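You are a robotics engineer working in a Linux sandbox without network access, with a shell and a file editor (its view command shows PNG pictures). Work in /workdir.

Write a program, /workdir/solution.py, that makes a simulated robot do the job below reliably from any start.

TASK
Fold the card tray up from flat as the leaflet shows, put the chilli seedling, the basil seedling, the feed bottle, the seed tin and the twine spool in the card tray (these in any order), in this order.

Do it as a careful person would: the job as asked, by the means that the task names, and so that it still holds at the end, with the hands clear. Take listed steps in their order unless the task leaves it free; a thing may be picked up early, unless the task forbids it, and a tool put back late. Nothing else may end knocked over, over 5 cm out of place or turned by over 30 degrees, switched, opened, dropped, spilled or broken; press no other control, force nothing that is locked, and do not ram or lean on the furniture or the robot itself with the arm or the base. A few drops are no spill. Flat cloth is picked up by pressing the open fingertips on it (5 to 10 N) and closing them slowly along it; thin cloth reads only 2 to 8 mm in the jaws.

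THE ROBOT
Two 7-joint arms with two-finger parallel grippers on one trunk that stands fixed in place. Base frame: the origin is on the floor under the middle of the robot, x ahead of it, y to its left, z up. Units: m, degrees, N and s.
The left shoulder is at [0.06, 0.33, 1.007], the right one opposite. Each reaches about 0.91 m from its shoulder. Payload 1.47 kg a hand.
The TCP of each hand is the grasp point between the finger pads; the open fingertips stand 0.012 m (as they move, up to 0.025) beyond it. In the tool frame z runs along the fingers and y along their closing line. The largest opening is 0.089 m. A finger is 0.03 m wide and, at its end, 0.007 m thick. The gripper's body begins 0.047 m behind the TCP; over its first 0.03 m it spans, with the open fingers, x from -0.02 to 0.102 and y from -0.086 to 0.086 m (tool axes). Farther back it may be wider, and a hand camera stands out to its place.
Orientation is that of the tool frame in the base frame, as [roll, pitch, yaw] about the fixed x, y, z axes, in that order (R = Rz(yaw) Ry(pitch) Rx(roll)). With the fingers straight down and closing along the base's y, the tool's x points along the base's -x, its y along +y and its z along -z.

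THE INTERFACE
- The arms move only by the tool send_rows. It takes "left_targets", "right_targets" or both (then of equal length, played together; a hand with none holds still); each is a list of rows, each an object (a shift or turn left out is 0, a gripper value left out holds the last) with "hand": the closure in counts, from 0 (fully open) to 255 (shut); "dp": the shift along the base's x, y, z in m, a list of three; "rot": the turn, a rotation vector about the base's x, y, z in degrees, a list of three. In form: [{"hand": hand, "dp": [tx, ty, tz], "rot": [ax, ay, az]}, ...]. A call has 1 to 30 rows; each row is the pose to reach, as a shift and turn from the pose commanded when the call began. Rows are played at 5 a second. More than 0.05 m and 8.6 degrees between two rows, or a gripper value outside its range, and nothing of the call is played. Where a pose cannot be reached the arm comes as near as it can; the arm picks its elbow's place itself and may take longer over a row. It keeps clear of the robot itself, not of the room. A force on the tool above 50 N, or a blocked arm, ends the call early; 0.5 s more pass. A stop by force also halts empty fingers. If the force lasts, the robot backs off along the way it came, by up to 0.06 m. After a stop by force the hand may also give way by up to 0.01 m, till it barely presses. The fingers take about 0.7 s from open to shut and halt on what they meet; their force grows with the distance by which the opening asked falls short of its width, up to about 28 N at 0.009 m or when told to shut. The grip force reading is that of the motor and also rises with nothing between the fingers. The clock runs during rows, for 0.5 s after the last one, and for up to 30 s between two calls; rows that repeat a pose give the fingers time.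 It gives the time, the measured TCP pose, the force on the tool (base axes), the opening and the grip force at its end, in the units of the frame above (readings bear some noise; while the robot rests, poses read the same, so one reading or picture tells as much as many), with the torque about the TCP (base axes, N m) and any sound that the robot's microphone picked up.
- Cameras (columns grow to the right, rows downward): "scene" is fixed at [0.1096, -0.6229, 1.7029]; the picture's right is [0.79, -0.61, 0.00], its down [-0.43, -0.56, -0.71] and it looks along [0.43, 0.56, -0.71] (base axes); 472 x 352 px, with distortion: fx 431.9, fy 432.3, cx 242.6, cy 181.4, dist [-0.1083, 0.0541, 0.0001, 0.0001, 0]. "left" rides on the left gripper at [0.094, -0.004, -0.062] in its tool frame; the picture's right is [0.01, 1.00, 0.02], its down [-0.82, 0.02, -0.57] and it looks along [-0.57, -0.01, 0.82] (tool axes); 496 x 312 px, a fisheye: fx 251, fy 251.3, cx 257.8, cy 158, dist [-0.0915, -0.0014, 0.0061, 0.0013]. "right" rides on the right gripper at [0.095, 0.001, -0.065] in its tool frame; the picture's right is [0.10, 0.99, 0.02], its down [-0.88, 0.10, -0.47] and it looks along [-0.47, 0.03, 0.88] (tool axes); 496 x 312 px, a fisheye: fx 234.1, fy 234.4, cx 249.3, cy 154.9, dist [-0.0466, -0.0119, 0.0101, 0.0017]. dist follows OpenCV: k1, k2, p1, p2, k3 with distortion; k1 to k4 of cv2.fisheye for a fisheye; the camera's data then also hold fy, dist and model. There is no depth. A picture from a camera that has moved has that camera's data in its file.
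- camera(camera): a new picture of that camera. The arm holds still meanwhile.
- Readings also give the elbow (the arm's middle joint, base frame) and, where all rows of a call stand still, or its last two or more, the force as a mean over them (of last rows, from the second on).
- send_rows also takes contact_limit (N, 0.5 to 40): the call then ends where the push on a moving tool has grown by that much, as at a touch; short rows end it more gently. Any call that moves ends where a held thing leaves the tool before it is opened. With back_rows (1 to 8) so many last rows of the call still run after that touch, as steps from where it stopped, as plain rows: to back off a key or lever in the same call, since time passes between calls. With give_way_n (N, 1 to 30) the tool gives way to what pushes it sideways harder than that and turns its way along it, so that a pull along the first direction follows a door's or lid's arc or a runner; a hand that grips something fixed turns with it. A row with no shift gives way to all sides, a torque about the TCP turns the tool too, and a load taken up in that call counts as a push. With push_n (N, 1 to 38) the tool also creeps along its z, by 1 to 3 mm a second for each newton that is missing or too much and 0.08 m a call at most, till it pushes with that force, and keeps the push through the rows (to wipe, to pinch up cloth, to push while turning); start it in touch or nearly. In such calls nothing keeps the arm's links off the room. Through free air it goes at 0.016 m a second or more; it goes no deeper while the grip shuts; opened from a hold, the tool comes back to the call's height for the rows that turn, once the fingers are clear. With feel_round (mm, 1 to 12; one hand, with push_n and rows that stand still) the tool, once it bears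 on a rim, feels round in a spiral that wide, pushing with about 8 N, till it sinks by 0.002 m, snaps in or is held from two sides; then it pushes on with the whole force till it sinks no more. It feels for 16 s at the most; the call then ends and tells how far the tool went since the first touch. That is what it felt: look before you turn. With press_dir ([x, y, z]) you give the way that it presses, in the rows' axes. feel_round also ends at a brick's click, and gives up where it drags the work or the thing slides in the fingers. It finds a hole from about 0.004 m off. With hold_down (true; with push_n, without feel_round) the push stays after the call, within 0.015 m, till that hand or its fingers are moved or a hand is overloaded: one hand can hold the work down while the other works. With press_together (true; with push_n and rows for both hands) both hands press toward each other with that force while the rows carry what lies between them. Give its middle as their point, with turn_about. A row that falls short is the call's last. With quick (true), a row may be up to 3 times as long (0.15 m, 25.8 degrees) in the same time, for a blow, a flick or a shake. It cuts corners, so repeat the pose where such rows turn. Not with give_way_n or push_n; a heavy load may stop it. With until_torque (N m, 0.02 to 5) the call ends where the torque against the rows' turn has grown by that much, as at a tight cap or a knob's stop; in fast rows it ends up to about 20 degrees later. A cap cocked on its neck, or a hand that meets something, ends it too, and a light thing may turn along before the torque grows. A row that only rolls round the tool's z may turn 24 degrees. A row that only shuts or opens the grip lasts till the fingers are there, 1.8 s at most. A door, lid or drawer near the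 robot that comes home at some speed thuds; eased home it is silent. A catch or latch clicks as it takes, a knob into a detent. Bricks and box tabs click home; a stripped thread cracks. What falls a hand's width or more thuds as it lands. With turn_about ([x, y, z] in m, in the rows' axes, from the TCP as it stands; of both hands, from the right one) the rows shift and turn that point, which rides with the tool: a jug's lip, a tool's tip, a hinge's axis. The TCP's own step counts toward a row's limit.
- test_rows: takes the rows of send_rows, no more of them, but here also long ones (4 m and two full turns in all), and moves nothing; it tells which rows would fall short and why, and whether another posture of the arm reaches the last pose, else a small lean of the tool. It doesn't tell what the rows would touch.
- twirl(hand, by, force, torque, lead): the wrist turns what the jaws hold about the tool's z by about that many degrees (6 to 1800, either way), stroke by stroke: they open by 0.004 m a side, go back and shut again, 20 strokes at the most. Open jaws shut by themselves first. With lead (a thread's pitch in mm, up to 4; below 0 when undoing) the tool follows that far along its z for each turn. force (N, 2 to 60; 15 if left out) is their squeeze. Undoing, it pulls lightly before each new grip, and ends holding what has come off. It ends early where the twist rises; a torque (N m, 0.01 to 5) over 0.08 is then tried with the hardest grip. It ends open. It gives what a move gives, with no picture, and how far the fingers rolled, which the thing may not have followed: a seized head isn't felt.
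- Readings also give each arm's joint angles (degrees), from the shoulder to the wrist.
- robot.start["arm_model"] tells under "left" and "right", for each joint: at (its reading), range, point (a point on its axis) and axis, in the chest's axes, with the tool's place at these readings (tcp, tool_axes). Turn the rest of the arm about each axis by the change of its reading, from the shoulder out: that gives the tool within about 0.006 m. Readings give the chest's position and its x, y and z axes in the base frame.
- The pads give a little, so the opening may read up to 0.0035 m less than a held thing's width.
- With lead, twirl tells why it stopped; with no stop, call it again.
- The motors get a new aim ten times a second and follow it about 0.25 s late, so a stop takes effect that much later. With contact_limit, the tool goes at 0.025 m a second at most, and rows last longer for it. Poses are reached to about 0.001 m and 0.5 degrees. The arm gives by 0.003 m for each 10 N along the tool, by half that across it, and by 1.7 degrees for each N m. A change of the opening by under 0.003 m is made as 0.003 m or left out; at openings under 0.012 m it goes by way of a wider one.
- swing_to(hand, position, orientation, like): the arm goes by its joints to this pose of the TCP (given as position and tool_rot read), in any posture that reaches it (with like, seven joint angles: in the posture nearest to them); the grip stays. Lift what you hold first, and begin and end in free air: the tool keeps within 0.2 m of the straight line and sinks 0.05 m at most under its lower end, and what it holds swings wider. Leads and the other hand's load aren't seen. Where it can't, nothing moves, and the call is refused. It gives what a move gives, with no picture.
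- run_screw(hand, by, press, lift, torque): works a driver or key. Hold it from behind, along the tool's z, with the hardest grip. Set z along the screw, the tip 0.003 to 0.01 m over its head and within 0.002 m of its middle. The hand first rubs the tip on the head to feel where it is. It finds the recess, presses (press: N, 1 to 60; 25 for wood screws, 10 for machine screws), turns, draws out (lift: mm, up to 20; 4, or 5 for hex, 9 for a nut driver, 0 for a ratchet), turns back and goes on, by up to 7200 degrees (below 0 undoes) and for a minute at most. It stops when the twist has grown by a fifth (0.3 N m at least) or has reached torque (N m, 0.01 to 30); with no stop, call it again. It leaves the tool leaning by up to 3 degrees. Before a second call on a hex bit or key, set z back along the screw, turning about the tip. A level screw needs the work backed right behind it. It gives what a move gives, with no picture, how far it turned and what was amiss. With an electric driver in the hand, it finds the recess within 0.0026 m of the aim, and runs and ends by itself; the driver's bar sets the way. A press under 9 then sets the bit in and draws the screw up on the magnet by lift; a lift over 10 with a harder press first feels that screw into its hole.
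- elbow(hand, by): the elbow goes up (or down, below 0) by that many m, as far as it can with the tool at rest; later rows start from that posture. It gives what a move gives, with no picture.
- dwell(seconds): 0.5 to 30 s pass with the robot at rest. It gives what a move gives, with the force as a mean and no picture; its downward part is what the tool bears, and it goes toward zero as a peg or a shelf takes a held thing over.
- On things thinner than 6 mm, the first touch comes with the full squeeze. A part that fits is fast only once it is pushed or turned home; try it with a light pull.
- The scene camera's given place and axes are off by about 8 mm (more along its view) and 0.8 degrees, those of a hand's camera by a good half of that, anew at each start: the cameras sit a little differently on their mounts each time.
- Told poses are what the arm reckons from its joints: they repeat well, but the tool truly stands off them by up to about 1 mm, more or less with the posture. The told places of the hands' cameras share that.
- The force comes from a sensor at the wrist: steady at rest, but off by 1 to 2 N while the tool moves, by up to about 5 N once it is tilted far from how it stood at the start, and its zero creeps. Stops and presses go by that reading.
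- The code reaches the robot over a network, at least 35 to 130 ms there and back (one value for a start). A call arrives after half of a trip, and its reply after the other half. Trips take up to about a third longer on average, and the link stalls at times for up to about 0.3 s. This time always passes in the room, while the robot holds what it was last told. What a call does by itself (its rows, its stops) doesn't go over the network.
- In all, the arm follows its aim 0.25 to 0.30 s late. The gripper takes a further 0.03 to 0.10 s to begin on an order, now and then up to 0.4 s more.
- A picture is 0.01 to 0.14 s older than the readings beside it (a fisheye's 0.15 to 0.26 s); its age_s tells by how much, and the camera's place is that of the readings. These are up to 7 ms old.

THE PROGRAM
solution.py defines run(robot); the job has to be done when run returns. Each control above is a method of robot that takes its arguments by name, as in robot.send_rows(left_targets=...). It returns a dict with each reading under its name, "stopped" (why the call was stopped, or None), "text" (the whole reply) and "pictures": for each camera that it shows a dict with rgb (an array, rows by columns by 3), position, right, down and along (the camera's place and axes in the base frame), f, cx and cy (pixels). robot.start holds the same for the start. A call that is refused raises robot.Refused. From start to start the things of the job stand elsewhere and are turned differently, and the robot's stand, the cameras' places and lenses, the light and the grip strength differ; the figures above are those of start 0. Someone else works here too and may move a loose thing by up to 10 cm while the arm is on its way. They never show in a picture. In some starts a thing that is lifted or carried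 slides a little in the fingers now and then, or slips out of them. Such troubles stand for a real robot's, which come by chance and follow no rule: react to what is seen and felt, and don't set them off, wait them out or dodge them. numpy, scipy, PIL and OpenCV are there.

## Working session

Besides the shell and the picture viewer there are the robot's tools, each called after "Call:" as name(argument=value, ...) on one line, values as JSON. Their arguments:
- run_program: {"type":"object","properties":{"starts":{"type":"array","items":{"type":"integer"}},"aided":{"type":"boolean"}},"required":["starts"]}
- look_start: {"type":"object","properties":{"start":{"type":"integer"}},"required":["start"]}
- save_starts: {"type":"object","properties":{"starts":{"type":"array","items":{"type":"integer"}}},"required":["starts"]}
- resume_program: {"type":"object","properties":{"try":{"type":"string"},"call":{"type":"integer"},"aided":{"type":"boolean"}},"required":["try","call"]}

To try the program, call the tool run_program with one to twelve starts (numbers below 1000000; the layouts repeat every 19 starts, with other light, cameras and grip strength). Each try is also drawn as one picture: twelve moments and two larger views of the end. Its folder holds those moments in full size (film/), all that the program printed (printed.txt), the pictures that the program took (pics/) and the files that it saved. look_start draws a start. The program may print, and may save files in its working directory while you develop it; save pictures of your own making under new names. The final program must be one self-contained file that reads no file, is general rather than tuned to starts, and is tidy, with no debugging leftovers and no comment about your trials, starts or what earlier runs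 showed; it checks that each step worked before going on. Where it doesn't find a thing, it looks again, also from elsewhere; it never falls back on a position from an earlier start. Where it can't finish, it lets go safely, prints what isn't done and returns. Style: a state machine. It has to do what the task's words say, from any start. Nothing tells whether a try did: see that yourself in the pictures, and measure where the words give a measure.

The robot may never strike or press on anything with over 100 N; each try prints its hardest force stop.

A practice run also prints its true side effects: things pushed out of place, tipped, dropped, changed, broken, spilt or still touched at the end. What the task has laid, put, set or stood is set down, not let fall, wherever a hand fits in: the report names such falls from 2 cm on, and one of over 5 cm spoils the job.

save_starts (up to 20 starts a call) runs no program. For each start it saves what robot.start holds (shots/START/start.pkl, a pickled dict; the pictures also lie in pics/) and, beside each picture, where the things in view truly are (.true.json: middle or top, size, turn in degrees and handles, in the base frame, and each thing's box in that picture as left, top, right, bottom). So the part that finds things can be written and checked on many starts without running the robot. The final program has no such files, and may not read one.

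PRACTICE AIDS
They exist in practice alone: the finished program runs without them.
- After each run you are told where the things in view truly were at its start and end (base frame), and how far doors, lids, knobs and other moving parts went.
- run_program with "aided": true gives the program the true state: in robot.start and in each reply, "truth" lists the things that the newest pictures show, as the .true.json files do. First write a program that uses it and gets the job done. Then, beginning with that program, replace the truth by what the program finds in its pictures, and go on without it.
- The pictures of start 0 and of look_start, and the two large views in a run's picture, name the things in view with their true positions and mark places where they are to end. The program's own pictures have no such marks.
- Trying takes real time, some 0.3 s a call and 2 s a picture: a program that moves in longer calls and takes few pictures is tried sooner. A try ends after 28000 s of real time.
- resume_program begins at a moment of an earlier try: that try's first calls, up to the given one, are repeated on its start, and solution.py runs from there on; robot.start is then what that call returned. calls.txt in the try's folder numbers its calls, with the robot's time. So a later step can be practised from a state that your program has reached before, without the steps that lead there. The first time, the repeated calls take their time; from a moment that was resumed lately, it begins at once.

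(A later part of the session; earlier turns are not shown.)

View /workdir/v/o.png

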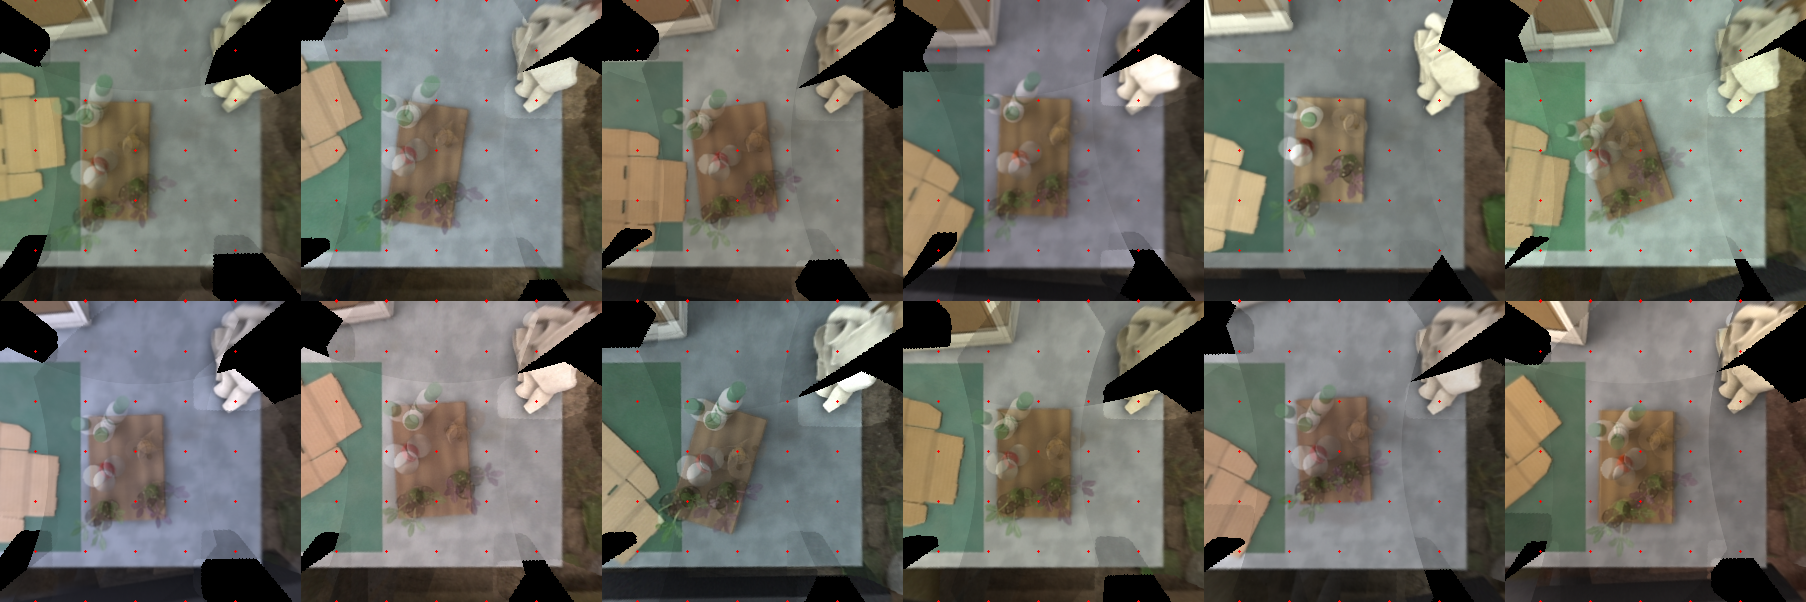

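```bash
cd /workdir && wc -l src/* && cat src/00_head.py src/10_arm.py src/30_view.py src/35_things.py
```

```text
   64 src/00_head.py
  238 src/10_arm.py
   74 src/20_tray.py
  242 src/30_view.py
  133 src/35_things.py
   33 src/40_eyes.py
  259 src/50_fold.py
  148 src/60_pack.py
  385 src/70_job.py
 1576 total
"""Fold a roll-end card tray from its flat blank and pack five small things into it."""
import collections
import contextlib
import copy
import enum
import itertools
import math
import re

import cv2
import numpy as np
from scipy import ndimage, optimize
from scipy.spatial.transform import Rotation

X, Y, Z = np.eye(3)
HANDS = ("left", "right")


class Trouble(Exception):
    """A step did not come out as it should."""


def sind(a):
    return np.sin(np.radians(a))


def cosd(a):
    return np.cos(np.radians(a))


def unit(v):
    v = np.asarray(v, float)
    return v / np.linalg.norm(v)


def apart(a, b):
    """The level distance between two places."""
    return math.hypot(a[0] - b[0], a[1] - b[1])


def turn(axis, degrees):
    return Rotation.from_rotvec(unit(axis) * math.radians(degrees)).as_matrix()


def turn_between(a, b):
    """The rotation vector, in degrees, that takes orientation a to b."""
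    return np.degrees(Rotation.from_matrix(b @ a.T).as_rotvec())


def upright(azimuth):
    """Fingers straight down, the hand's camera toward this compass angle."""
    x = np.array([cosd(azimuth), sind(azimuth), 0.0])
    return np.column_stack([x, np.cross(-Z, x), -Z])


def azimuth_of(rot):
    return math.degrees(math.atan2(rot[1, 0], rot[0, 0]))


def leaning(rot, toward, degrees):
    """The orientation with the wrist tipped toward a level direction."""
    return turn(np.cross(Z, toward), degrees) @ rot


# ---------------------------------------------------------------- arms

OPEN = 0.089
FINGER_HALF_WIDTH = 0.015
FINGER_END = 0.006
JOINT_STIFFNESS = np.array([1500, 1500, 1000, 1000, 1000, 800, 800])  # N m per radian


def tip_length(width):
    """How far the fingertips stand beyond the TCP: they swing on 55 mm links."""
    return math.sqrt(0.055 ** 2 - (width / 2 - 0.009) ** 2) - 0.0293


class Kinematics:
    """One arm's joint model, to judge reach and to pick elbow-up postures."""

    def __init__(self, start, hand):
        model, chest = start["arm_model"][hand], np.array(start["chest position"])
        self.at, self.range = np.radians(model["at"]), np.radians(model["range"])
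        self.points = np.array(model["point"]) + chest
        self.axes = np.array([unit(a) for a in model["axis"]])
        self.cross = [np.cross(np.eye(3), a) for a in self.axes]
        self.tcp, self.rot = np.array(model["tcp"]) + chest, np.array(model["tool_axes"]).T
        self.shoulder = self.points[0]

    def forward(self, q):
        rot, shift, points, axes = np.eye(3), np.zeros(3), [], []
        for point, axis, k, d in zip(self.points, self.axes, self.cross, q - self.at):
            points.append(rot @ point + shift)
            axes.append(rot @ axis)
            step = np.eye(3) + math.sin(d) * k + (1 - math.cos(d)) * k @ k
            shift, rot = shift + rot @ (point - step @ point), rot @ step
        return rot @ self.tcp + shift, rot @ self.rot, np.array(points), np.array(axes)

    def posture(self, pos, rot):
        """Joint angles in degrees for this pose, or None where it is out of reach."""
        wrist = pos - 0.25 * rot[:, 2] - self.shoulder
        q = np.array([self.axes[0, 2] * math.atan2(wrist[1], wrist[0]), 0.3, 0, 1.5, 0, 1.2, 0])
        centring = np.array([0, 0, 0.3, 0, 0.1, 0, 0])
        for i in range(45):
            at, at_rot, points, axes = self.forward(q)
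            error = np.r_[pos - at, 0.3 * np.radians(turn_between(at_rot, rot))]
            jac = np.vstack([np.cross(axes, at - points).T, 0.3 * axes.T])
            inverse = jac.T @ np.linalg.inv(jac @ jac.T + 4e-4 * np.eye(6))
            dq = inverse @ error
            if i < 32:
                dq -= (np.eye(7) - inverse @ jac) @ (centring * q)
            q = q + dq / max(1, np.abs(dq).max() / 0.4)
            q[6] = (q[6] + math.pi) % (2 * math.pi) - math.pi
            q[:6] = np.clip(q[:6], self.range[:6, 0] + 0.03, self.range[:6, 1] - 0.03)
        return np.degrees(q) if np.linalg.norm(error) < 5e-4 else None

    def reaches(self, pos, rot, spare=0.02):
        return self.posture(pos + spare * unit((pos - self.shoulder) * [1, 1, 0]), rot) is not None


class Arm:
    """One arm. Its places are those of the point midway between the fingertips' ends."""

    def __init__(self, rig, hand):
        self.rig, self.hand = rig, hand
        self.end = 1 if hand == "left" else -1
        self.model = Kinematics(rig.robot.start, hand)
        self.opening = self.read("width")
        self.aim = self.tcp()
        self.crept = self.carrying = False
        self.most_give = 0.029  # an arm that lags much farther behind its aim counts as blocked

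    def read(self, name):
        return self.rig.reply[f"{self.hand}_{name}"]

    def tcp(self):
        rot = Rotation.from_euler("xyz", self.read("tool_rot"), degrees=True).as_matrix()
        return np.array(self.read("position")), rot

    def force(self):
        return np.array(self.read("ft_force"))

    def tip(self):
        pos, rot = self.tcp()
        return pos + rot[:, 2] * tip_length(self.read("width"))

    def aimed_tip(self):
        return self.aim[0] + self.aim[1][:, 2] * tip_length(self.opening)

    def give(self, force):
        """How far the fingertips yield to a force: aiming that far beyond a contact exerts it."""
        _, _, points, axes = self.model.forward(np.radians(self.read("joint angles")))
        levers = np.cross(axes, self.tip() - points)
        along = self.tcp()[1][:, 2]
        return levers.T @ (levers @ force / JOINT_STIFFNESS) + 0.00015 * (force + along * (along @ force))

    def _rows(self, way, step):
        tip, rot, width = self.aimed_tip(), self.aim[1], self.opening
        for to_tip, to_rot, to_width in way:
            to_tip = tip if to_tip is None else np.asarray(to_tip, float)
            to_rot = rot if to_rot is None else to_rot
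            to_width = width if to_width is None else float(np.clip(to_width, 0, OPEN))
            spin = azimuth_of(to_rot) - azimuth_of(rot)  # always by the front: the wrist's stop lies behind
            tilt = turn_between(rot, turn(Z, -spin) @ to_rot)
            count = max(1, math.ceil(np.linalg.norm(to_tip - tip) / step),
                        math.ceil(np.linalg.norm(tilt + spin * Z) / 8), math.ceil(abs(to_width - width) / step))
            for part in np.arange(1, count + 1) / count:
                r = turn(Z, spin * part) @ Rotation.from_rotvec(np.radians(tilt) * part).as_matrix() @ rot
                w = width + (to_width - width) * part
                yield tip + (to_tip - tip) * part - r[:, 2] * tip_length(w), r, w
            tip, rot, width = to_tip, to_rot, to_width

    def follow(self, way, step=0.035, **options):
        """Go through (place, orientation, opening) points; None keeps the last. Tells why it stopped."""
        rows = list(self._rows(way, step))
        while rows:
            played, targets = min(len(rows), 30), []
            for pos, rot, width in rows[:played]:
                row = {"dp": (pos - self.aim[0]).tolist(), "rot": turn_between(self.aim[1], rot).tolist()}
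                if width != self.opening:
                    row["hand"], self.opening = round(255 * (1 - width / OPEN)), width
                targets.append(row)
            reply = self.rig.call("send_rows", **{self.hand + "_targets": targets}, **options)
            self.aim = rows[played - 1][:2]
            if re.search("passed its limit|was blocked", reply["text"]):
                self.rig.overloaded()
                raise Trouble(f"the {self.hand} arm's move was stopped by a hard push")
            if "out of reach" in reply["text"]:
                self.aim = self.tcp()
                raise Trouble(f"the {self.hand} arm does not reach far enough")
            if reply["stopped"]:
                slipped = re.search(r"in row (\d+).*left the tool", reply["text"])
                self.aim = self.tcp()
                if self.carrying or not slipped:
                    return reply["stopped"]
                played, self.opening = max(1, int(slipped[1]) - 1), self.read("width")
            else:
                self._reckon(options.get("press_dir"))
            del rows[:played]
        return None

    def _reckon(self, pressed):
        """Keep track of the aim, which the robot moves by itself while it presses."""
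        if pressed:
            creep = (self.tip() - self.give(self.force()) - self.aimed_tip()) @ pressed
            self.aim, self.crept = (self.aim[0] + creep * np.array(pressed), self.aim[1]), True
        elif np.linalg.norm(self.force()) < 1.0 and (self.crept or np.linalg.norm(self.tcp()[0] - self.aim[0]) > 0.002):
            self.aim, self.crept = self.tcp(), False

    def go(self, tip=None, rot=None, width=None, **options):
        return self.follow([(tip, rot, width)], **options)

    def shift(self, by, **options):
        return self.go(self.aimed_tip() + by, **options)

    def travel(self, tip, rot, width, over):
        """Go straight up to at least some height, across, and down to a pose."""
        self.relax()
        here = self.aimed_tip()
        way = [(np.r_[here[:2], max(here[2], over)], None, None), (np.r_[tip[:2], max(tip[2], over)], rot, width)]
        self.follow(way + [(tip, None, None)] * int(tip[2] < over))

    def swing(self, tip, rot):
        """Go by the joints, through free air, into the elbow-up posture for a pose."""
        pos = tip - rot[:, 2] * tip_length(self.opening)
        like = self.model.posture(pos, rot)
        if like is None:
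            raise Trouble(f"the {self.hand} arm cannot reach {np.round(tip, 2)}")
        self.rig.call("swing_to", hand=self.hand, position=pos.tolist(), like=like.tolist(),
                      orientation=Rotation.from_matrix(rot).as_euler("xyz", degrees=True).tolist())
        self.aim = self.tcp()

    def unwind(self):
        """Going round and round lets the elbow wander, which costs accuracy and reach. This brings it back."""
        if abs(self.read("joint angles")[2]) > 25:
            with contextlib.suppress(Trouble, self.rig.robot.Refused):
                self.swing(self.aimed_tip(), self.aim[1])

    def touch_down(self, depth, force=2.0):
        """Go down gently until the fingers bear on something; gives their height there."""
        if not self.shift(-depth * Z, step=0.002, contact_limit=force):
            raise Trouble(f"the {self.hand} hand felt nothing under it")
        return self.tip()[2]

    def press(self, toward, force, way=(), rest=0, **options):
        """Keep up a push in one direction while following a way and for some rows after it."""
        return self.follow([*way] + [(None, None, None)] * rest, push_n=force, press_dir=toward.tolist(), **options)

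    def hold_down(self, force, brace=np.zeros(3)):
        """Press on what lies under the fingers until moved again, and sideways with the brace's share of that force."""
        force = min(force, self.most_give / np.linalg.norm(self.give(brace - Z)))
        for share in (0.8, 1, 1, 1):
            lead = self.give(share * force * (brace - Z) + self.force())
            try:
                self.press(-Z, share * force, [(self.aimed_tip() + lead * [1, 1, 0.6], None, None)],
                           rest=3, step=0.004, hold_down=True)
            except Trouble:
                self.most_give *= 0.9
                raise
            if np.linalg.norm(force * (brace - Z) + self.force()) < (1.0 if brace.any() else 2.0):
                break

    def drag(self, shifts, force):
        """Press on the card under the fingers and slide it over the table, too slowly for the arm to chatter."""
        start = self.tip() + self.give(-force * Z)
        lead = self.give(0.38 * force * unit(shifts[-1]))
        self.go(start, step=0.004)
        self.press(-Z, force, [(start + lead + by, None, None) for by in shifts], rest=2, step=0.004)
        self.relax()

    def relax(self):
        """Take the load off the fingers without dragging what they bear on."""
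        if np.linalg.norm(self.force()) > 2.5:
            self.go(self.tip(), step=0.008)


class Rig:
    """The robot and its newest readings."""

    def __init__(self, robot):
        self.robot, self.reply = robot, robot.start
        self.clicks = 0
        self.left, self.right = (Arm(self, hand) for hand in HANDS)

    def arm(self, end):
        """The arm on the side of the tray's left (1) or right (-1) end."""
        return self.left if end > 0 else self.right

    def overloaded(self):
        """After a stop by force the robot has moved both arms' aims."""
        for arm in (self.left, self.right):
            pos, rot = arm.tcp()
            arm.aim, arm.crept = (pos - arm.give(arm.force()), rot), True

    def call(self, control, **arguments):
        reply = getattr(self.robot, control)(**arguments)
        if "left_position" in reply:
            self.reply = reply
        self.clicks += sum(line.count("click") for line in reply["text"].splitlines() if line.startswith("heard"))
        return reply


# ---------------------------------------------------------------- pictures

CARD_WARMTH = 0.5  # by how much log(red / blue) of the card exceeds that of the grey table
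MAP_STEP = 0.004


def box(xs, ys, zs):
    return np.array([[x, y, z] for x in xs for y in ys for z in zs])


def hand_boxes(width):
    """The two fingers, the gripper with its camera and the wrist, as boxes in the tool frame."""
    tip, parts = tip_length(width), []
    for side in BOTH:
        parts.append(box((-0.016, 0.016), side * (width / 2 + np.array([-0.001, 0.012])), (tip - 0.045, tip + 0.001)))
        parts.append(box((-0.021, 0.021), side * (width / 2 + np.array([-0.004, 0.04])), (-0.09, tip - 0.04)))
    return parts + [box((-0.045, 0.045), (-0.06, 0.06), (-0.33, -0.047)), box((0, 0.125), (-0.05, 0.05), (-0.11, -0.047))]


class View:
    """A picture of a hand's camera. The mount holds that camera's shift (m) and turn (rad) on its bracket."""

    def __init__(self, picture, mount):
        self.picture, self.mount = picture, mount
        self.rgb = picture["rgb"].astype(np.float32)
        self.logs = np.log(cv2.GaussianBlur(self.rgb, (0, 0), 0.7) + 6)
        self.shape = self.rgb.shape[:2]
        rows, columns = np.indices(self.shape)
        self.clear = (np.hypot(columns - picture["cx"], rows - picture["cy"]) < 0.47 * self.shape[1]).astype(np.uint8)
        self.clear[:2] = self.clear[-2:] = 0
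        self.exposure = math.log(self.rgb[self.clear > 0].mean() + 6)

    def eye(self):
        return self.picture["position"] + self.mount[:3] @ self.axes()

    def axes(self):
        return np.array([self.picture[name] for name in ("right", "down", "along")])

    def project(self, points):
        """Column and row of points in the base frame."""
< truncated lines 354-435 >
...  inside -= 0.9 * cv2.erode(inside, np.ones((11, 11)))
        n_in, n_out = summed(clear, inside) + 1, summed(clear, around) + 1
        mean_in, mean_out = summed(warm, inside) / n_in, summed(warm, around) / n_out
        spread = np.sqrt(np.maximum(summed(warm ** 2, inside) / n_in - mean_in ** 2, 0))
        match = (mean_in - mean_out - spread) / CARD_WARMTH * np.minimum(1, np.minimum(n_in, n_out) / (0.35 * around.sum()))
        row, column = np.unravel_index(match.argmax(), match.shape)
        if match[row, column] > best[0]:
            best = match[row, column], dict(zip("xy", grid[row + half, column + half]), **trial)
    tray.values.update({**start, **best[1]})
    return best[0]


def find_edges(view, tray, reach):
    """Where the card ends near the tray's outline, within some pixels.

    Gives the outline's points (as weights on the faces' corners), their normals in the picture,
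    the pixels found, and how many points were looked at.
    """
    faces = tray.faces(view.eye())
    corners, mask = np.concatenate(faces), view.draw(faces)
    pairs = [(first + i, first + (i + 1) % len(face))
             for first, face in zip(np.cumsum([0] + [len(f) for f in faces]), faces) for i in range(len(face))]
    weights, tangents, one = [], [], np.eye(len(corners))
    for i, j in pairs:
        length = np.linalg.norm(corners[j] - corners[i])
        for part in np.arange(0.005, length - 0.004, 0.004) / length:
            weights.append(one[i] * (1 - part) + one[j] * part)
            tangents.append((corners[j] - corners[i]) * 0.001 / length)
    weights = np.array(weights)
    pixels = view.project(weights @ corners)
    normals = (view.project(weights @ corners + tangents) - pixels)[:, ::-1] * [1, -1]
    normals /= np.linalg.norm(normals, axis=1, keepdims=True) + 1e-9

    def across(image, offsets):
        return sample(image, pixels[:, None] + normals[:, None] * np.array(offsets)[:, None])

    normals *= np.where(across(mask, [2.5]) > 0.5, -1, 1)
    offsets = np.arange(-reach - 3, reach + 3.1, 0.5)
    looked = ((across(mask, [2.5, 4, 6]).max(1) < 0.1) & (across(mask, [-2, -4]).min(1) > 0.9)
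              & (across(view.clear, offsets).min(1) > 0.99))
    warmth = view.card_warmth(tray)
    colours = across(view.rgb, offsets)
    card = colours[..., 0] - math.exp(warmth - CARD_WARMTH) * colours[..., 2]
    fall = -ndimage.gaussian_filter1d(card, 2, axis=1, order=1)
    k, rows = fall[:, 6:-6].argmax(1) + 6, np.arange(len(fall))
    before, peak, after = (fall[rows, k + d] for d in (-1, 0, 1))
    found = offsets[k] + 0.25 * (after - before) / np.maximum(2 * peak - before - after, 1e-3)
    logs = np.log(colours + 6)
    inner, outer = ((logs[..., 0] - logs[..., 2] - warmth)[rows, k + d] for d in (-6, 6))
    good = looked & (peak >= np.maximum(before, after)) & (inner > -0.25) & (inner - outer > 0.18)
    return weights[good], normals[good], (pixels + normals * found[:, None])[good], looked.sum()


def fit_tray(views, tray, free, mounts=(), reaches=(10, 5, 3)):
    """Fit some of the tray's values, and cameras' mounts, to its outline; gives the share of it that fits."""
    spreads = np.array([0.02 if key in ("x", "y", "z") + SIZE else 10.0 for key in free]
                       + ([0.004] * 3 + [0.008] * 3) * len(mounts))
    expected = np.r_[[tray[key] for key in free], np.zeros(6 * len(mounts))]
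    guess = (np.concatenate([[tray[key] for key in free], *mounts]) - expected) / spreads

    def misses(scaled, edges):
        values = expected + scaled * spreads
        tray.values.update(zip(free, values))
        for mount, part in zip(mounts, values[len(free):].reshape(-1, 6)):
            mount[:] = part
        return np.concatenate([((view.project(weights @ np.concatenate(tray.faces(view.eye()))) - found) * normals).sum(1)
                               for view, (weights, normals, found, _) in zip(views, edges)])

    for reach in reaches:
        edges = [find_edges(view, tray, reach) for view in views]
        for _ in range(2):
            miss = misses(guess, edges)
            jac = np.column_stack([(misses(guess + nudge, edges) - miss) * 1e3 for nudge in np.eye(len(guess)) / 1e3])
            move = np.zeros(len(guess))
            for width in (1, 0.5, 0.25, 0.2, 0.2):
                trust = jac.T / (1 + ((miss + jac @ move) / (width * reach)) ** 2)
                move = -np.linalg.solve(trust @ jac + 2 * np.eye(len(guess)), trust @ miss + 2 * guess)
            guess = guess + move
    return (np.abs(misses(guess, edges)) < reaches[-1] / 2).sum() / max(40, sum(found[3] for found in edges))


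def choose_shape(views, tray, shapes):
    """Give the tray those of some sets of crease angles that suit the card's colour and edges best."""
    scores = np.zeros(len(shapes))
    for view in views:
        eye = view.eye()
        card = np.clip((view.logs[..., 0] - view.logs[..., 2] - view.card_warmth(tray)) / 0.15 + 1.5, -1, 1) * view.clear
        edges = []
        for order in ((0, 1), (1, 0)):
            slope = cv2.dilate((cv2.Sobel(view.logs, cv2.CV_32F, *order) ** 2).sum(2) / 64, np.ones((3, 3)))
            edges.append((slope / (slope + 0.04 ** 2) - 0.45) * view.clear)
        for i, shape in enumerate(shapes):
            tray.values.update(shape)
            numbers = view.paint(sorted(tray.faces(eye), key=lambda face: (
                face[:, 2].max() > tray["z"] + 0.01, -np.linalg.norm(face.mean(0) - eye))))
            drawn = edges[0][1:][numbers[1:] != numbers[:-1]].sum() + edges[1][:, 1:][numbers[:, 1:] != numbers[:, :-1]].sum()
            scores[i] += card[numbers > 0].sum() + 8 * drawn
    tray.values.update(shapes[scores.argmax()])


def find_mat(views, tray):
    """The middle of the front edge of the green mat under the blank, and the mat's turn."""
    grid = level_grid(tray.at(), 0.42, MAP_STEP)
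    green, seen, card = (np.zeros(grid.shape[:2]) for _ in range(3))
    for view in views:
        pixels, tint = view.project(grid), view.logs @ np.float32([-0.7, 1, -0.3])
        clear = sample(view.clear, pixels) > 0.99
        green += clear * (sample(tint, pixels) - np.median(tint[view.card(tray)]))
        seen += clear
        card += sample(view.draw(tray.faces(view.eye())), pixels)
    green /= np.maximum(seen, 1)
    rim = ndimage.binary_dilation(card > 0.5, iterations=5) & (card < 0.5) & (seen > 0)
    patches, _ = ndimage.label(ndimage.binary_opening(green > np.percentile(green[rim], 80) - 0.08, np.ones((4, 4))))
    points = grid[np.isin(patches, patches[rim]) & (patches > 0)]
    if not 0.02 < len(points) * MAP_STEP ** 2 < 0.2:
        raise Trouble("the mat is not to be seen")
    yaw = (cv2.minAreaRect(points[:, :2].astype(np.float32))[2] + 45) % 90 - 45
    local = points @ turn(Z, yaw)
    return turn(Z, yaw) @ [local[:, 0].min(), (local[:, 1].min() + local[:, 1].max()) / 2, tray["z"]], yaw


# ---------------------------------------------------------------- the things

BOARD = 0.008
FINE_STEP = 0.00125
TINTS = np.float32([[1 / 3, 1, -0.5], [1 / 3, 0, 1], [1 / 3, -1, -0.5]])
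# Each kind's round top (height, radius, radius of a hole, colour as brightness, warmth and greenness), how many
# there are, their whole height and width, and the fingertips' height over their foot.
Kind = collections.namedtuple("Kind", "name top radius hole colour count height width grip_height")
TIN = Kind("seed tin", 0.041, 0.0195, 0, (0.57, 0.0, 0.0), 1, 0.044, 0.040, 0.021)
BOTTLE = Kind("feed bottle", 0.077, 0.0103, 0, (-0.03, -0.14, 0.48), 1, 0.08, 0.035, 0.026)
SEEDLING = Kind("seedling", 0.035, 0.018, 0, (-0.55, 0.35, 0.1), 2, 0.08, 0.038, 0.018)
SPOOL = Kind("twine spool", 0.049, 0.0175, 0.0053, (0.0, 0.34, 0.0), 1, 0.052, 0.038, 0.02)
KINDS = (TIN, BOTTLE, SEEDLING, SPOOL)
# Each kind's side: its colour, and its shape as cylinders (from, to, radius) along its axis, the coloured one first.
SIDES = {TIN: ((-0.2, 1.2, -0.5), ((0, 0.033, 0.0195), (0.033, 0.043, 0.02))),
         BOTTLE: ((0.8, 0.0, 0.0), ((0, 0.055, 0.0172), (0.065, 0.078, 0.0103))),
         SEEDLING: ((0.2, 0.4, 0.3), ((0, 0.036, 0.0178), (0.042, 0.062, 0.0015))),
         SPOOL: ((0.0, 0.6, 0.05), ((0, 0.05, 0.0178),))}
# A standing thing's place is the middle of its top. A lying thing's is the middle of its axis, which points along its heading.
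Thing = collections.namedtuple("Thing", "kind top radius match heading", defaults=[None])


def level_maps(view, grid, colour):
    """A view on a level grid: its edges, as complex numbers with twice their angle, and its likeness to a colour."""
    pixels = view.project(grid)
    logs, clear = sample(view.logs, pixels), sample(view.clear, pixels) > 0.99
    slope = (cv2.Sobel(logs, cv2.CV_32F, 0, 1) + 1j * cv2.Sobel(logs, cv2.CV_32F, 1, 0)) / 8
    unlike = ((logs - view.exposure) @ TINTS - colour) / [0.35, 0.22, 0.2]
    return clear * (slope ** 2).sum(2) / ((np.abs(slope) ** 2).sum(2) + 0.03 ** 2), clear * np.exp(-0.5 * (unlike ** 2).sum(2))


def top_matches(views, kind, grid, radii):
    """For each radius, how well each point of a level grid suits the middle of a thing's top."""
    maps = [level_maps(view, grid, kind.colour) for view in views]
    edges = np.mean([[edge, edge ** 2 / (np.abs(edge) + 1e-6)] for edge, _ in maps], axis=0)
    coloured = np.mean([likeness for _, likeness in maps], axis=0)
    offsets = level_grid(np.zeros(3), 0.025, FINE_STEP) @ [1, 1j, 0]

    def roundness(radius):
        ring = np.maximum(0, 1 - np.abs(np.abs(offsets) - radius) / FINE_STEP)
        kernels = [ring / ring.sum() * np.exp(order * 1j * np.angle(offsets)) for order in (2, 4)]
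        return sum(cv2.filter2D(part(edge), -1, part(kernel))
                   for edge, kernel in zip(edges, kernels) for part in (np.real, np.imag)) / 2

    disc = np.abs(offsets) < 0.8 * kind.radius
    likeness = np.minimum(1, 2.5 * cv2.filter2D(coloured, -1, disc / disc.sum()))
    rims = np.array([roundness(radius) for radius in radii])
    return likeness * ((rims + roundness(kind.hole)) / 2 if kind.hole else rims)


def find_things(views, centre, reach):
    """The things that stand upright within reach of a place on the table."""
    grid, peaks = level_grid(centre, reach, FINE_STEP), []
    for kind in KINDS:
        heights, radii = np.arange(0.88 * kind.top, 1.1 * kind.top + BOARD, 0.003), kind.radius * np.linspace(0.87, 1.13, 6)
        matches = np.array([top_matches(views, kind, grid + z * Z, radii) for z in heights])
        best = matches.max((0, 1))
        for row, column in np.argwhere((best == ndimage.maximum_filter(best, 21)) & (best > 0.25)):
            z, r = np.unravel_index(matches[..., row, column].argmax(), matches.shape[:2])
            peaks.append(Thing(kind, grid[row, column] + heights[z] * Z, radii[r], best[row, column]))
    return distinct(peaks)


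def side_templates(kind, middle, heading, eye, half):
    """The edges and the coloured side of a lying thing, as an eye sees them against the level of its axis."""
    along = upright(heading)[:, 0]
    across, angles = unit(np.cross(along, eye - middle)), np.linspace(0, 180, 7)[:, None]
    rim = cosd(angles) * across + sind(angles) * np.cross(across, along)
    edges, side = np.zeros((2 * half + 1, 2 * half + 1, 2), np.float32), np.zeros((2 * half + 1, 2 * half + 1), np.float32)
    for first, last, radius in SIDES[kind][1]:
        loop = middle - kind.height / 2 * along + np.vstack([first * along + radius * rim, last * along + radius * rim[::-1]])
        cells = (cast(loop, eye, middle[2]) - middle)[:, 1::-1] / FINE_STEP + half
        for a, b in zip(cells, np.roll(cells, -1, 0)):
            edge = -np.exp(2j * np.angle((b - a) @ [1j, 1]))
            cv2.line(edges, a.round().astype(int).tolist(), b.round().astype(int).tolist(), (edge.real, edge.imag))
        if not first:
            cv2.fillPoly(side, [cells.round().astype(np.int32)], 1)
    return edges / np.float32(max(1, edges.any(2).sum())), side / np.float32(max(1, side.sum()))


def match_lying(views, kind, centre, headings):
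    """The best match for a thing that lies within 4 cm of a place on the table."""
    half, middle = 52, centre + (kind.width / 2 + CARD) * Z
    grid = level_grid(middle, 0.04 + half * FINE_STEP, FINE_STEP)
    maps = [level_maps(view, grid, SIDES[kind][0]) for view in views]
    maps = [(np.float32(np.dstack([edge.real, edge.imag])), np.float32(likeness)) for edge, likeness in maps]
    best = Thing(kind, middle, kind.radius, 0.0, 0)
    if cv2.blur(np.mean([likeness for _, likeness in maps], axis=0), (17, 17))[30:-30, 30:-30].max() > 0.15:
        for heading in headings:
            outlined, coloured = np.mean([[cv2.matchTemplate(image, template, cv2.TM_CCORR)
                                           for image, template in zip(images, side_templates(kind, middle, heading, view.eye(), half))]
                                          for view, images in zip(views, maps)], axis=0)
            matches = outlined * np.minimum(1, 3 * coloured)
            row, column = np.unravel_index(matches.argmax(), matches.shape)
            if matches[row, column] > best.match:
                best = Thing(kind, grid[row + half, column + half], kind.radius, matches[row, column], heading)
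    return best


def find_lying(views, kind, centre, reach):
    """Where things of a kind may lie toppled within reach of a place on the table."""
    found = [match_lying(views, kind, place, range(0, 360, 15)) for place in level_grid(centre, reach, 0.08).reshape(-1, 3)]
    return [thing for thing in found if thing.match > 0.2]


def distinct(candidates):
    """The best matches: no two at one place, and no more of a kind than there are."""
    things = []
    for candidate in sorted(candidates, key=lambda thing: -thing.match):
        if (sum(thing.kind is candidate.kind for thing in things) < candidate.kind.count
                and all(apart(thing.top, candidate.top) > 0.028 for thing in things)):
            things.append(candidate)
    return things


def match_at(views, thing, cells):
    """How well a thing's top suits the views within some grid cells of its place."""
    grids = [level_grid(thing.top + dz * Z, (24 + cells) * FINE_STEP, FINE_STEP) for dz in (-0.004, -0.002, 0, 0.002)]
    radii = thing.radius * np.linspace(0.9, 1.1, 5)
    return max(top_matches(views, thing.kind, grid, radii)[:, 24:-24, 24:-24].max() for grid in grids)


def stands_in_tray(views, tray, thing):
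    """Whether a thing stands upright where it was set. A pot is as brown as the card, so a seedling is told by its leaves."""
    if thing.kind is not SEEDLING:
        return match_at(views, thing, 8) > 0.25
    crown, unlike = level_grid(thing.top + 0.028 * Z, 0.011, FINE_STEP), []
    for view in views:
        greenness = view.logs @ TINTS[:, 2]
        unlike.append(np.abs(sample(greenness, view.project(crown)) - np.median(greenness[view.card(tray)])))
    return (np.median(unlike, axis=0) > 0.07).mean() > 0.45
```

```bash
cd /workdir && cat src/40_eyes.py src/60_pack.py
```

```text
class Eyes:
    """Takes pictures with the hands' cameras."""

    def __init__(self, rig):
        self.rig = rig
        self.mounts = {hand: np.zeros(6) for hand in HANDS}

    def snap(self, arm):
        self.rig.call("dwell", seconds=0.5)
        view = View(self.rig.call("camera", camera=arm.hand)["pictures"][arm.hand], self.mounts[arm.hand])
        for each in (self.rig.left, self.rig.right):
            pos, rot = each.tcp()
            for corners in hand_boxes(each.read("width"))[:4 if each is arm else None]:
                view.hide(pos + corners @ rot.T)
        return view

    def look(self, arm, target, azimuth, height):
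        self.point(arm, target, azimuth, height)
        return self.snap(arm)

    @staticmethod
    def point(arm, target, azimuth, height):
        """Aim a camera at a place, with the open fingers some height above it and clear of the line of sight."""
        rot = upright(azimuth)
        tip = target + height * Z + (0.4 * height - 0.06) * rot[:, 0]
        for _ in range(12):
            if arm.model.reaches(tip, rot):
                break
            tip = tip + 0.02 * unit((arm.model.shoulder - tip) * [1, 1, 0])
        arm.travel(tip, rot, OPEN, over=target[2] + 0.14)
        arm.unwind()


# ---------------------------------------------------------------- packing

class Packer:
    """Moves the things with the right hand."""

    def __init__(self, rig, eyes, tray):
        self.arm, self.eyes, self.tray = rig.right, eyes, tray
        self.doubted = None  # a thing that a close view missed: finding it there once more settles that it is there

    @staticmethod
    def orientation(azimuth):
        """The wrist leans a little away from the camera, which lifts the camera and lengthens the reach."""
        rot = upright(azimuth)
        return leaning(rot, -rot[:, 0], 12)

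    def obstacles(self, things):
        """The things and the tray's walls as upright posts: x, y, top and radius."""
        tray = self.tray
        w, l, h = tray.measures()
        corners = np.array([(-w, -l + 0.008), (w, -l + 0.008), (w, l - 0.008), (-w, l - 0.008)])
        rim = np.linspace(corners, np.roll(corners, -1, 0), 25).reshape(-1, 2)
        return np.array([[*tray.at(x, y, h + CARD), 0.002] for x, y in rim]
                        + [[*(t.top + (t.kind.height - t.kind.top) * Z), t.kind.width / 2] for t in things])

    @staticmethod
    def room(tip, azimuth, width, posts):
        """The least gap between the posts and the hand's fingers, knuckles, links and camera."""
        x, y, depth = ((posts[:, :3] - tip) @ upright(azimuth)).T
        gaps = []
        for back, front, side, bottom in ((-0.023, 0.015, width / 2 + 0.011, 0), (-0.03, 0.012, width / 2 + 0.025, 0.042),
                                          (-0.04, 0.007, width / 2 + 0.05, 0.06), (0, 0.11, 0.05, 0.074)):
            level = np.hypot(x - x.clip(back, front), y - y.clip(-side, side)) - posts[:, 3]
            gaps.append(np.maximum(level, bottom + depth).min())
        return min(gaps)

    def best_pose(self, tip, width, azimuths, others):
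        """The gap that the roomiest reachable azimuth leaves round the hand, and that azimuth."""
        posts = self.obstacles(others)
        ranked = sorted(((min(self.room(tip, a, width, posts), 0.015) - abs(a) * 1e-5, a) for a in azimuths), reverse=True)
        for gap, azimuth in ranked:
            if all(self.arm.model.reaches(tip + up * Z, self.orientation(azimuth), 0.005) for up in (0, 0.11)):
                return gap, azimuth
        return -1.0, 0.0

    def grip_point(self, thing):
        base = np.clip(thing.top[2] - thing.kind.top, self.tray["z"], self.tray["z"] + BOARD)
        return np.r_[thing.top[:2], base + thing.kind.grip_height]

    def grasp(self, thing, things):
        return self.best_pose(self.grip_point(thing), thing.kind.width + 0.016, range(-90, 91, 10),
                              [other for other in things if apart(other.top, thing.top) > 0.015])

    def carrying_height(self, kind):
        return self.tray["z"] + 0.105 + kind.grip_height

    def feels(self):
        """Whether the jaws bear on something. The reading is noisy, so a close call takes several."""
        force, readings = 0.45, []
        while not readings or len(readings) < 6 and abs(np.mean(readings) - force) < 0.5 / math.sqrt(len(readings)):
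            readings.append(self.arm.rig.call("dwell", seconds=0.5)["right_finger_force"])
        return np.mean(readings) > force

    def close_on(self, kind):
        """Feel for a thing's width and close a little beyond it, for a thin pot stands no more."""
        def bears_at(width):
            self.arm.go(width=width + 0.0056)  # the jaws make no fine steps, so each opening is reached from a wider one
            self.arm.go(width=width)
            return self.feels()

        self.arm.carrying = True
        for width in np.arange(kind.width + 0.002, 0.027, -0.0015):
            if bears_at(width) and bears_at(width - 0.002):
                break

    def move_held(self, kind, tip, rot=None, **options):
        """Move a held thing, and feel whether it is still there whenever the arm stops. Tells whether it met something."""
        for _ in range(5):
            stopped = self.arm.go(tip, rot, **options)
            loose = "left the tool" in self.arm.rig.reply["text"]
            if not self.feels():
                self.release(kind)
                raise Trouble(f"the {kind.name} is not in the jaws")
            if not loose:
                return bool(stopped)
        raise Trouble(f"the arm keeps stopping with the {kind.name} in hand")

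    def release(self, kind):
        self.arm.carrying = False
        self.arm.go(width=kind.width + 0.008, step=0.005)
        self.arm.go(np.r_[self.arm.aimed_tip()[:2], self.tray["z"] + 0.12], step=0.015)

    def pick(self, thing, things):
        """Check from just above that the thing is still there, close on it gently and lift it."""
        arm, kind = self.arm, thing.kind
        gap, azimuth = self.grasp(thing, things)
        if gap < -0.004:
            raise Trouble(f"there is no way to grip the {kind.name}")
        hover = np.r_[thing.top[:2], self.tray["z"] + 0.108]
        arm.travel(hover, self.orientation(azimuth), kind.width + 0.016, hover[2] + 0.02)
        confirmed = self.doubted is not None and apart(self.doubted.top, thing.top) < 0.004
        if not confirmed and match_at([self.eyes.snap(arm)], thing, 2) < 0.5 * thing.match:
            self.doubted = thing
            raise Trouble(f"the {kind.name} does not seem to be where it was")
        arm.go(self.grip_point(thing), step=0.005, contact_limit=3)
        if arm.tip()[2] > self.grip_point(thing)[2] + 0.004:
            raise Trouble(f"the fingers met something on their way down to the {kind.name}")
        self.close_on(kind)
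        self.move_held(kind, self.grip_point(thing) + 0.02 * Z, step=0.005)
        self.move_held(kind, np.r_[thing.top[:2], self.carrying_height(kind)], step=0.015)

    def free_place(self, kind, things):
        """Where and how to set a thing down.

        Tall things go toward the left end and back corners are filled first, so that the wrist leans over
        low things or none. The middle comes last.
        """
        tray, own_end = self.tray, 1 if kind.height > 0.06 else -1
        w, l, _ = tray.measures()
        corners = [[(side * (w - 0.033), end * max(0.047, l - 0.06))] for end in (own_end, -own_end) for side in (1, -1)]
        anywhere = itertools.product(np.linspace(0.03 - w, w - 0.03, 5), np.linspace(0.04 - l, l - 0.04, 9))
        for places in (*corners, [(0, 0.003)], anywhere):
            tips = [tray.at(x, y, CARD + kind.grip_height) for x, y in places]
            options = [(*self.best_pose(tip, kind.width + 0.008, tray["yaw"] + np.arange(-75, 91, 15), things), tip)
                       for tip in tips if all(apart(tip, thing.top) > 0.043 for thing in things)]
            gap, azimuth, tip = max(options, key=lambda option: option[0], default=(-1.0, 0.0, None))
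            if gap > -0.003:
                return tip, self.orientation(azimuth)
        raise Trouble(f"there is no room in the tray for the {kind.name}")

    def carry(self, kind, tip, rot):
        """Bring the held thing over a place."""
        self.move_held(kind, np.r_[tip[:2], self.carrying_height(kind)], rot, step=0.02)

    def set_down(self, kind, tip):
        """Lower the held thing until it stands, and let go."""
        if not self.move_held(kind, tip + 0.022 * Z, step=0.004, contact_limit=1.5):
            self.move_held(kind, tip - 0.007 * Z, step=0.002, contact_limit=1.5)
        if self.arm.tip()[2] > tip[2] + 0.018:
            self.carry(kind, tip, None)
            raise Trouble(f"something is in the way of the {kind.name}")
        self.arm.relax()
        self.release(kind)

    def put_back(self, thing, things):
        self.carry(thing.kind, self.grip_point(thing), self.orientation(self.grasp(thing, things)[1]))
        self.set_down(thing.kind, self.grip_point(thing))
```

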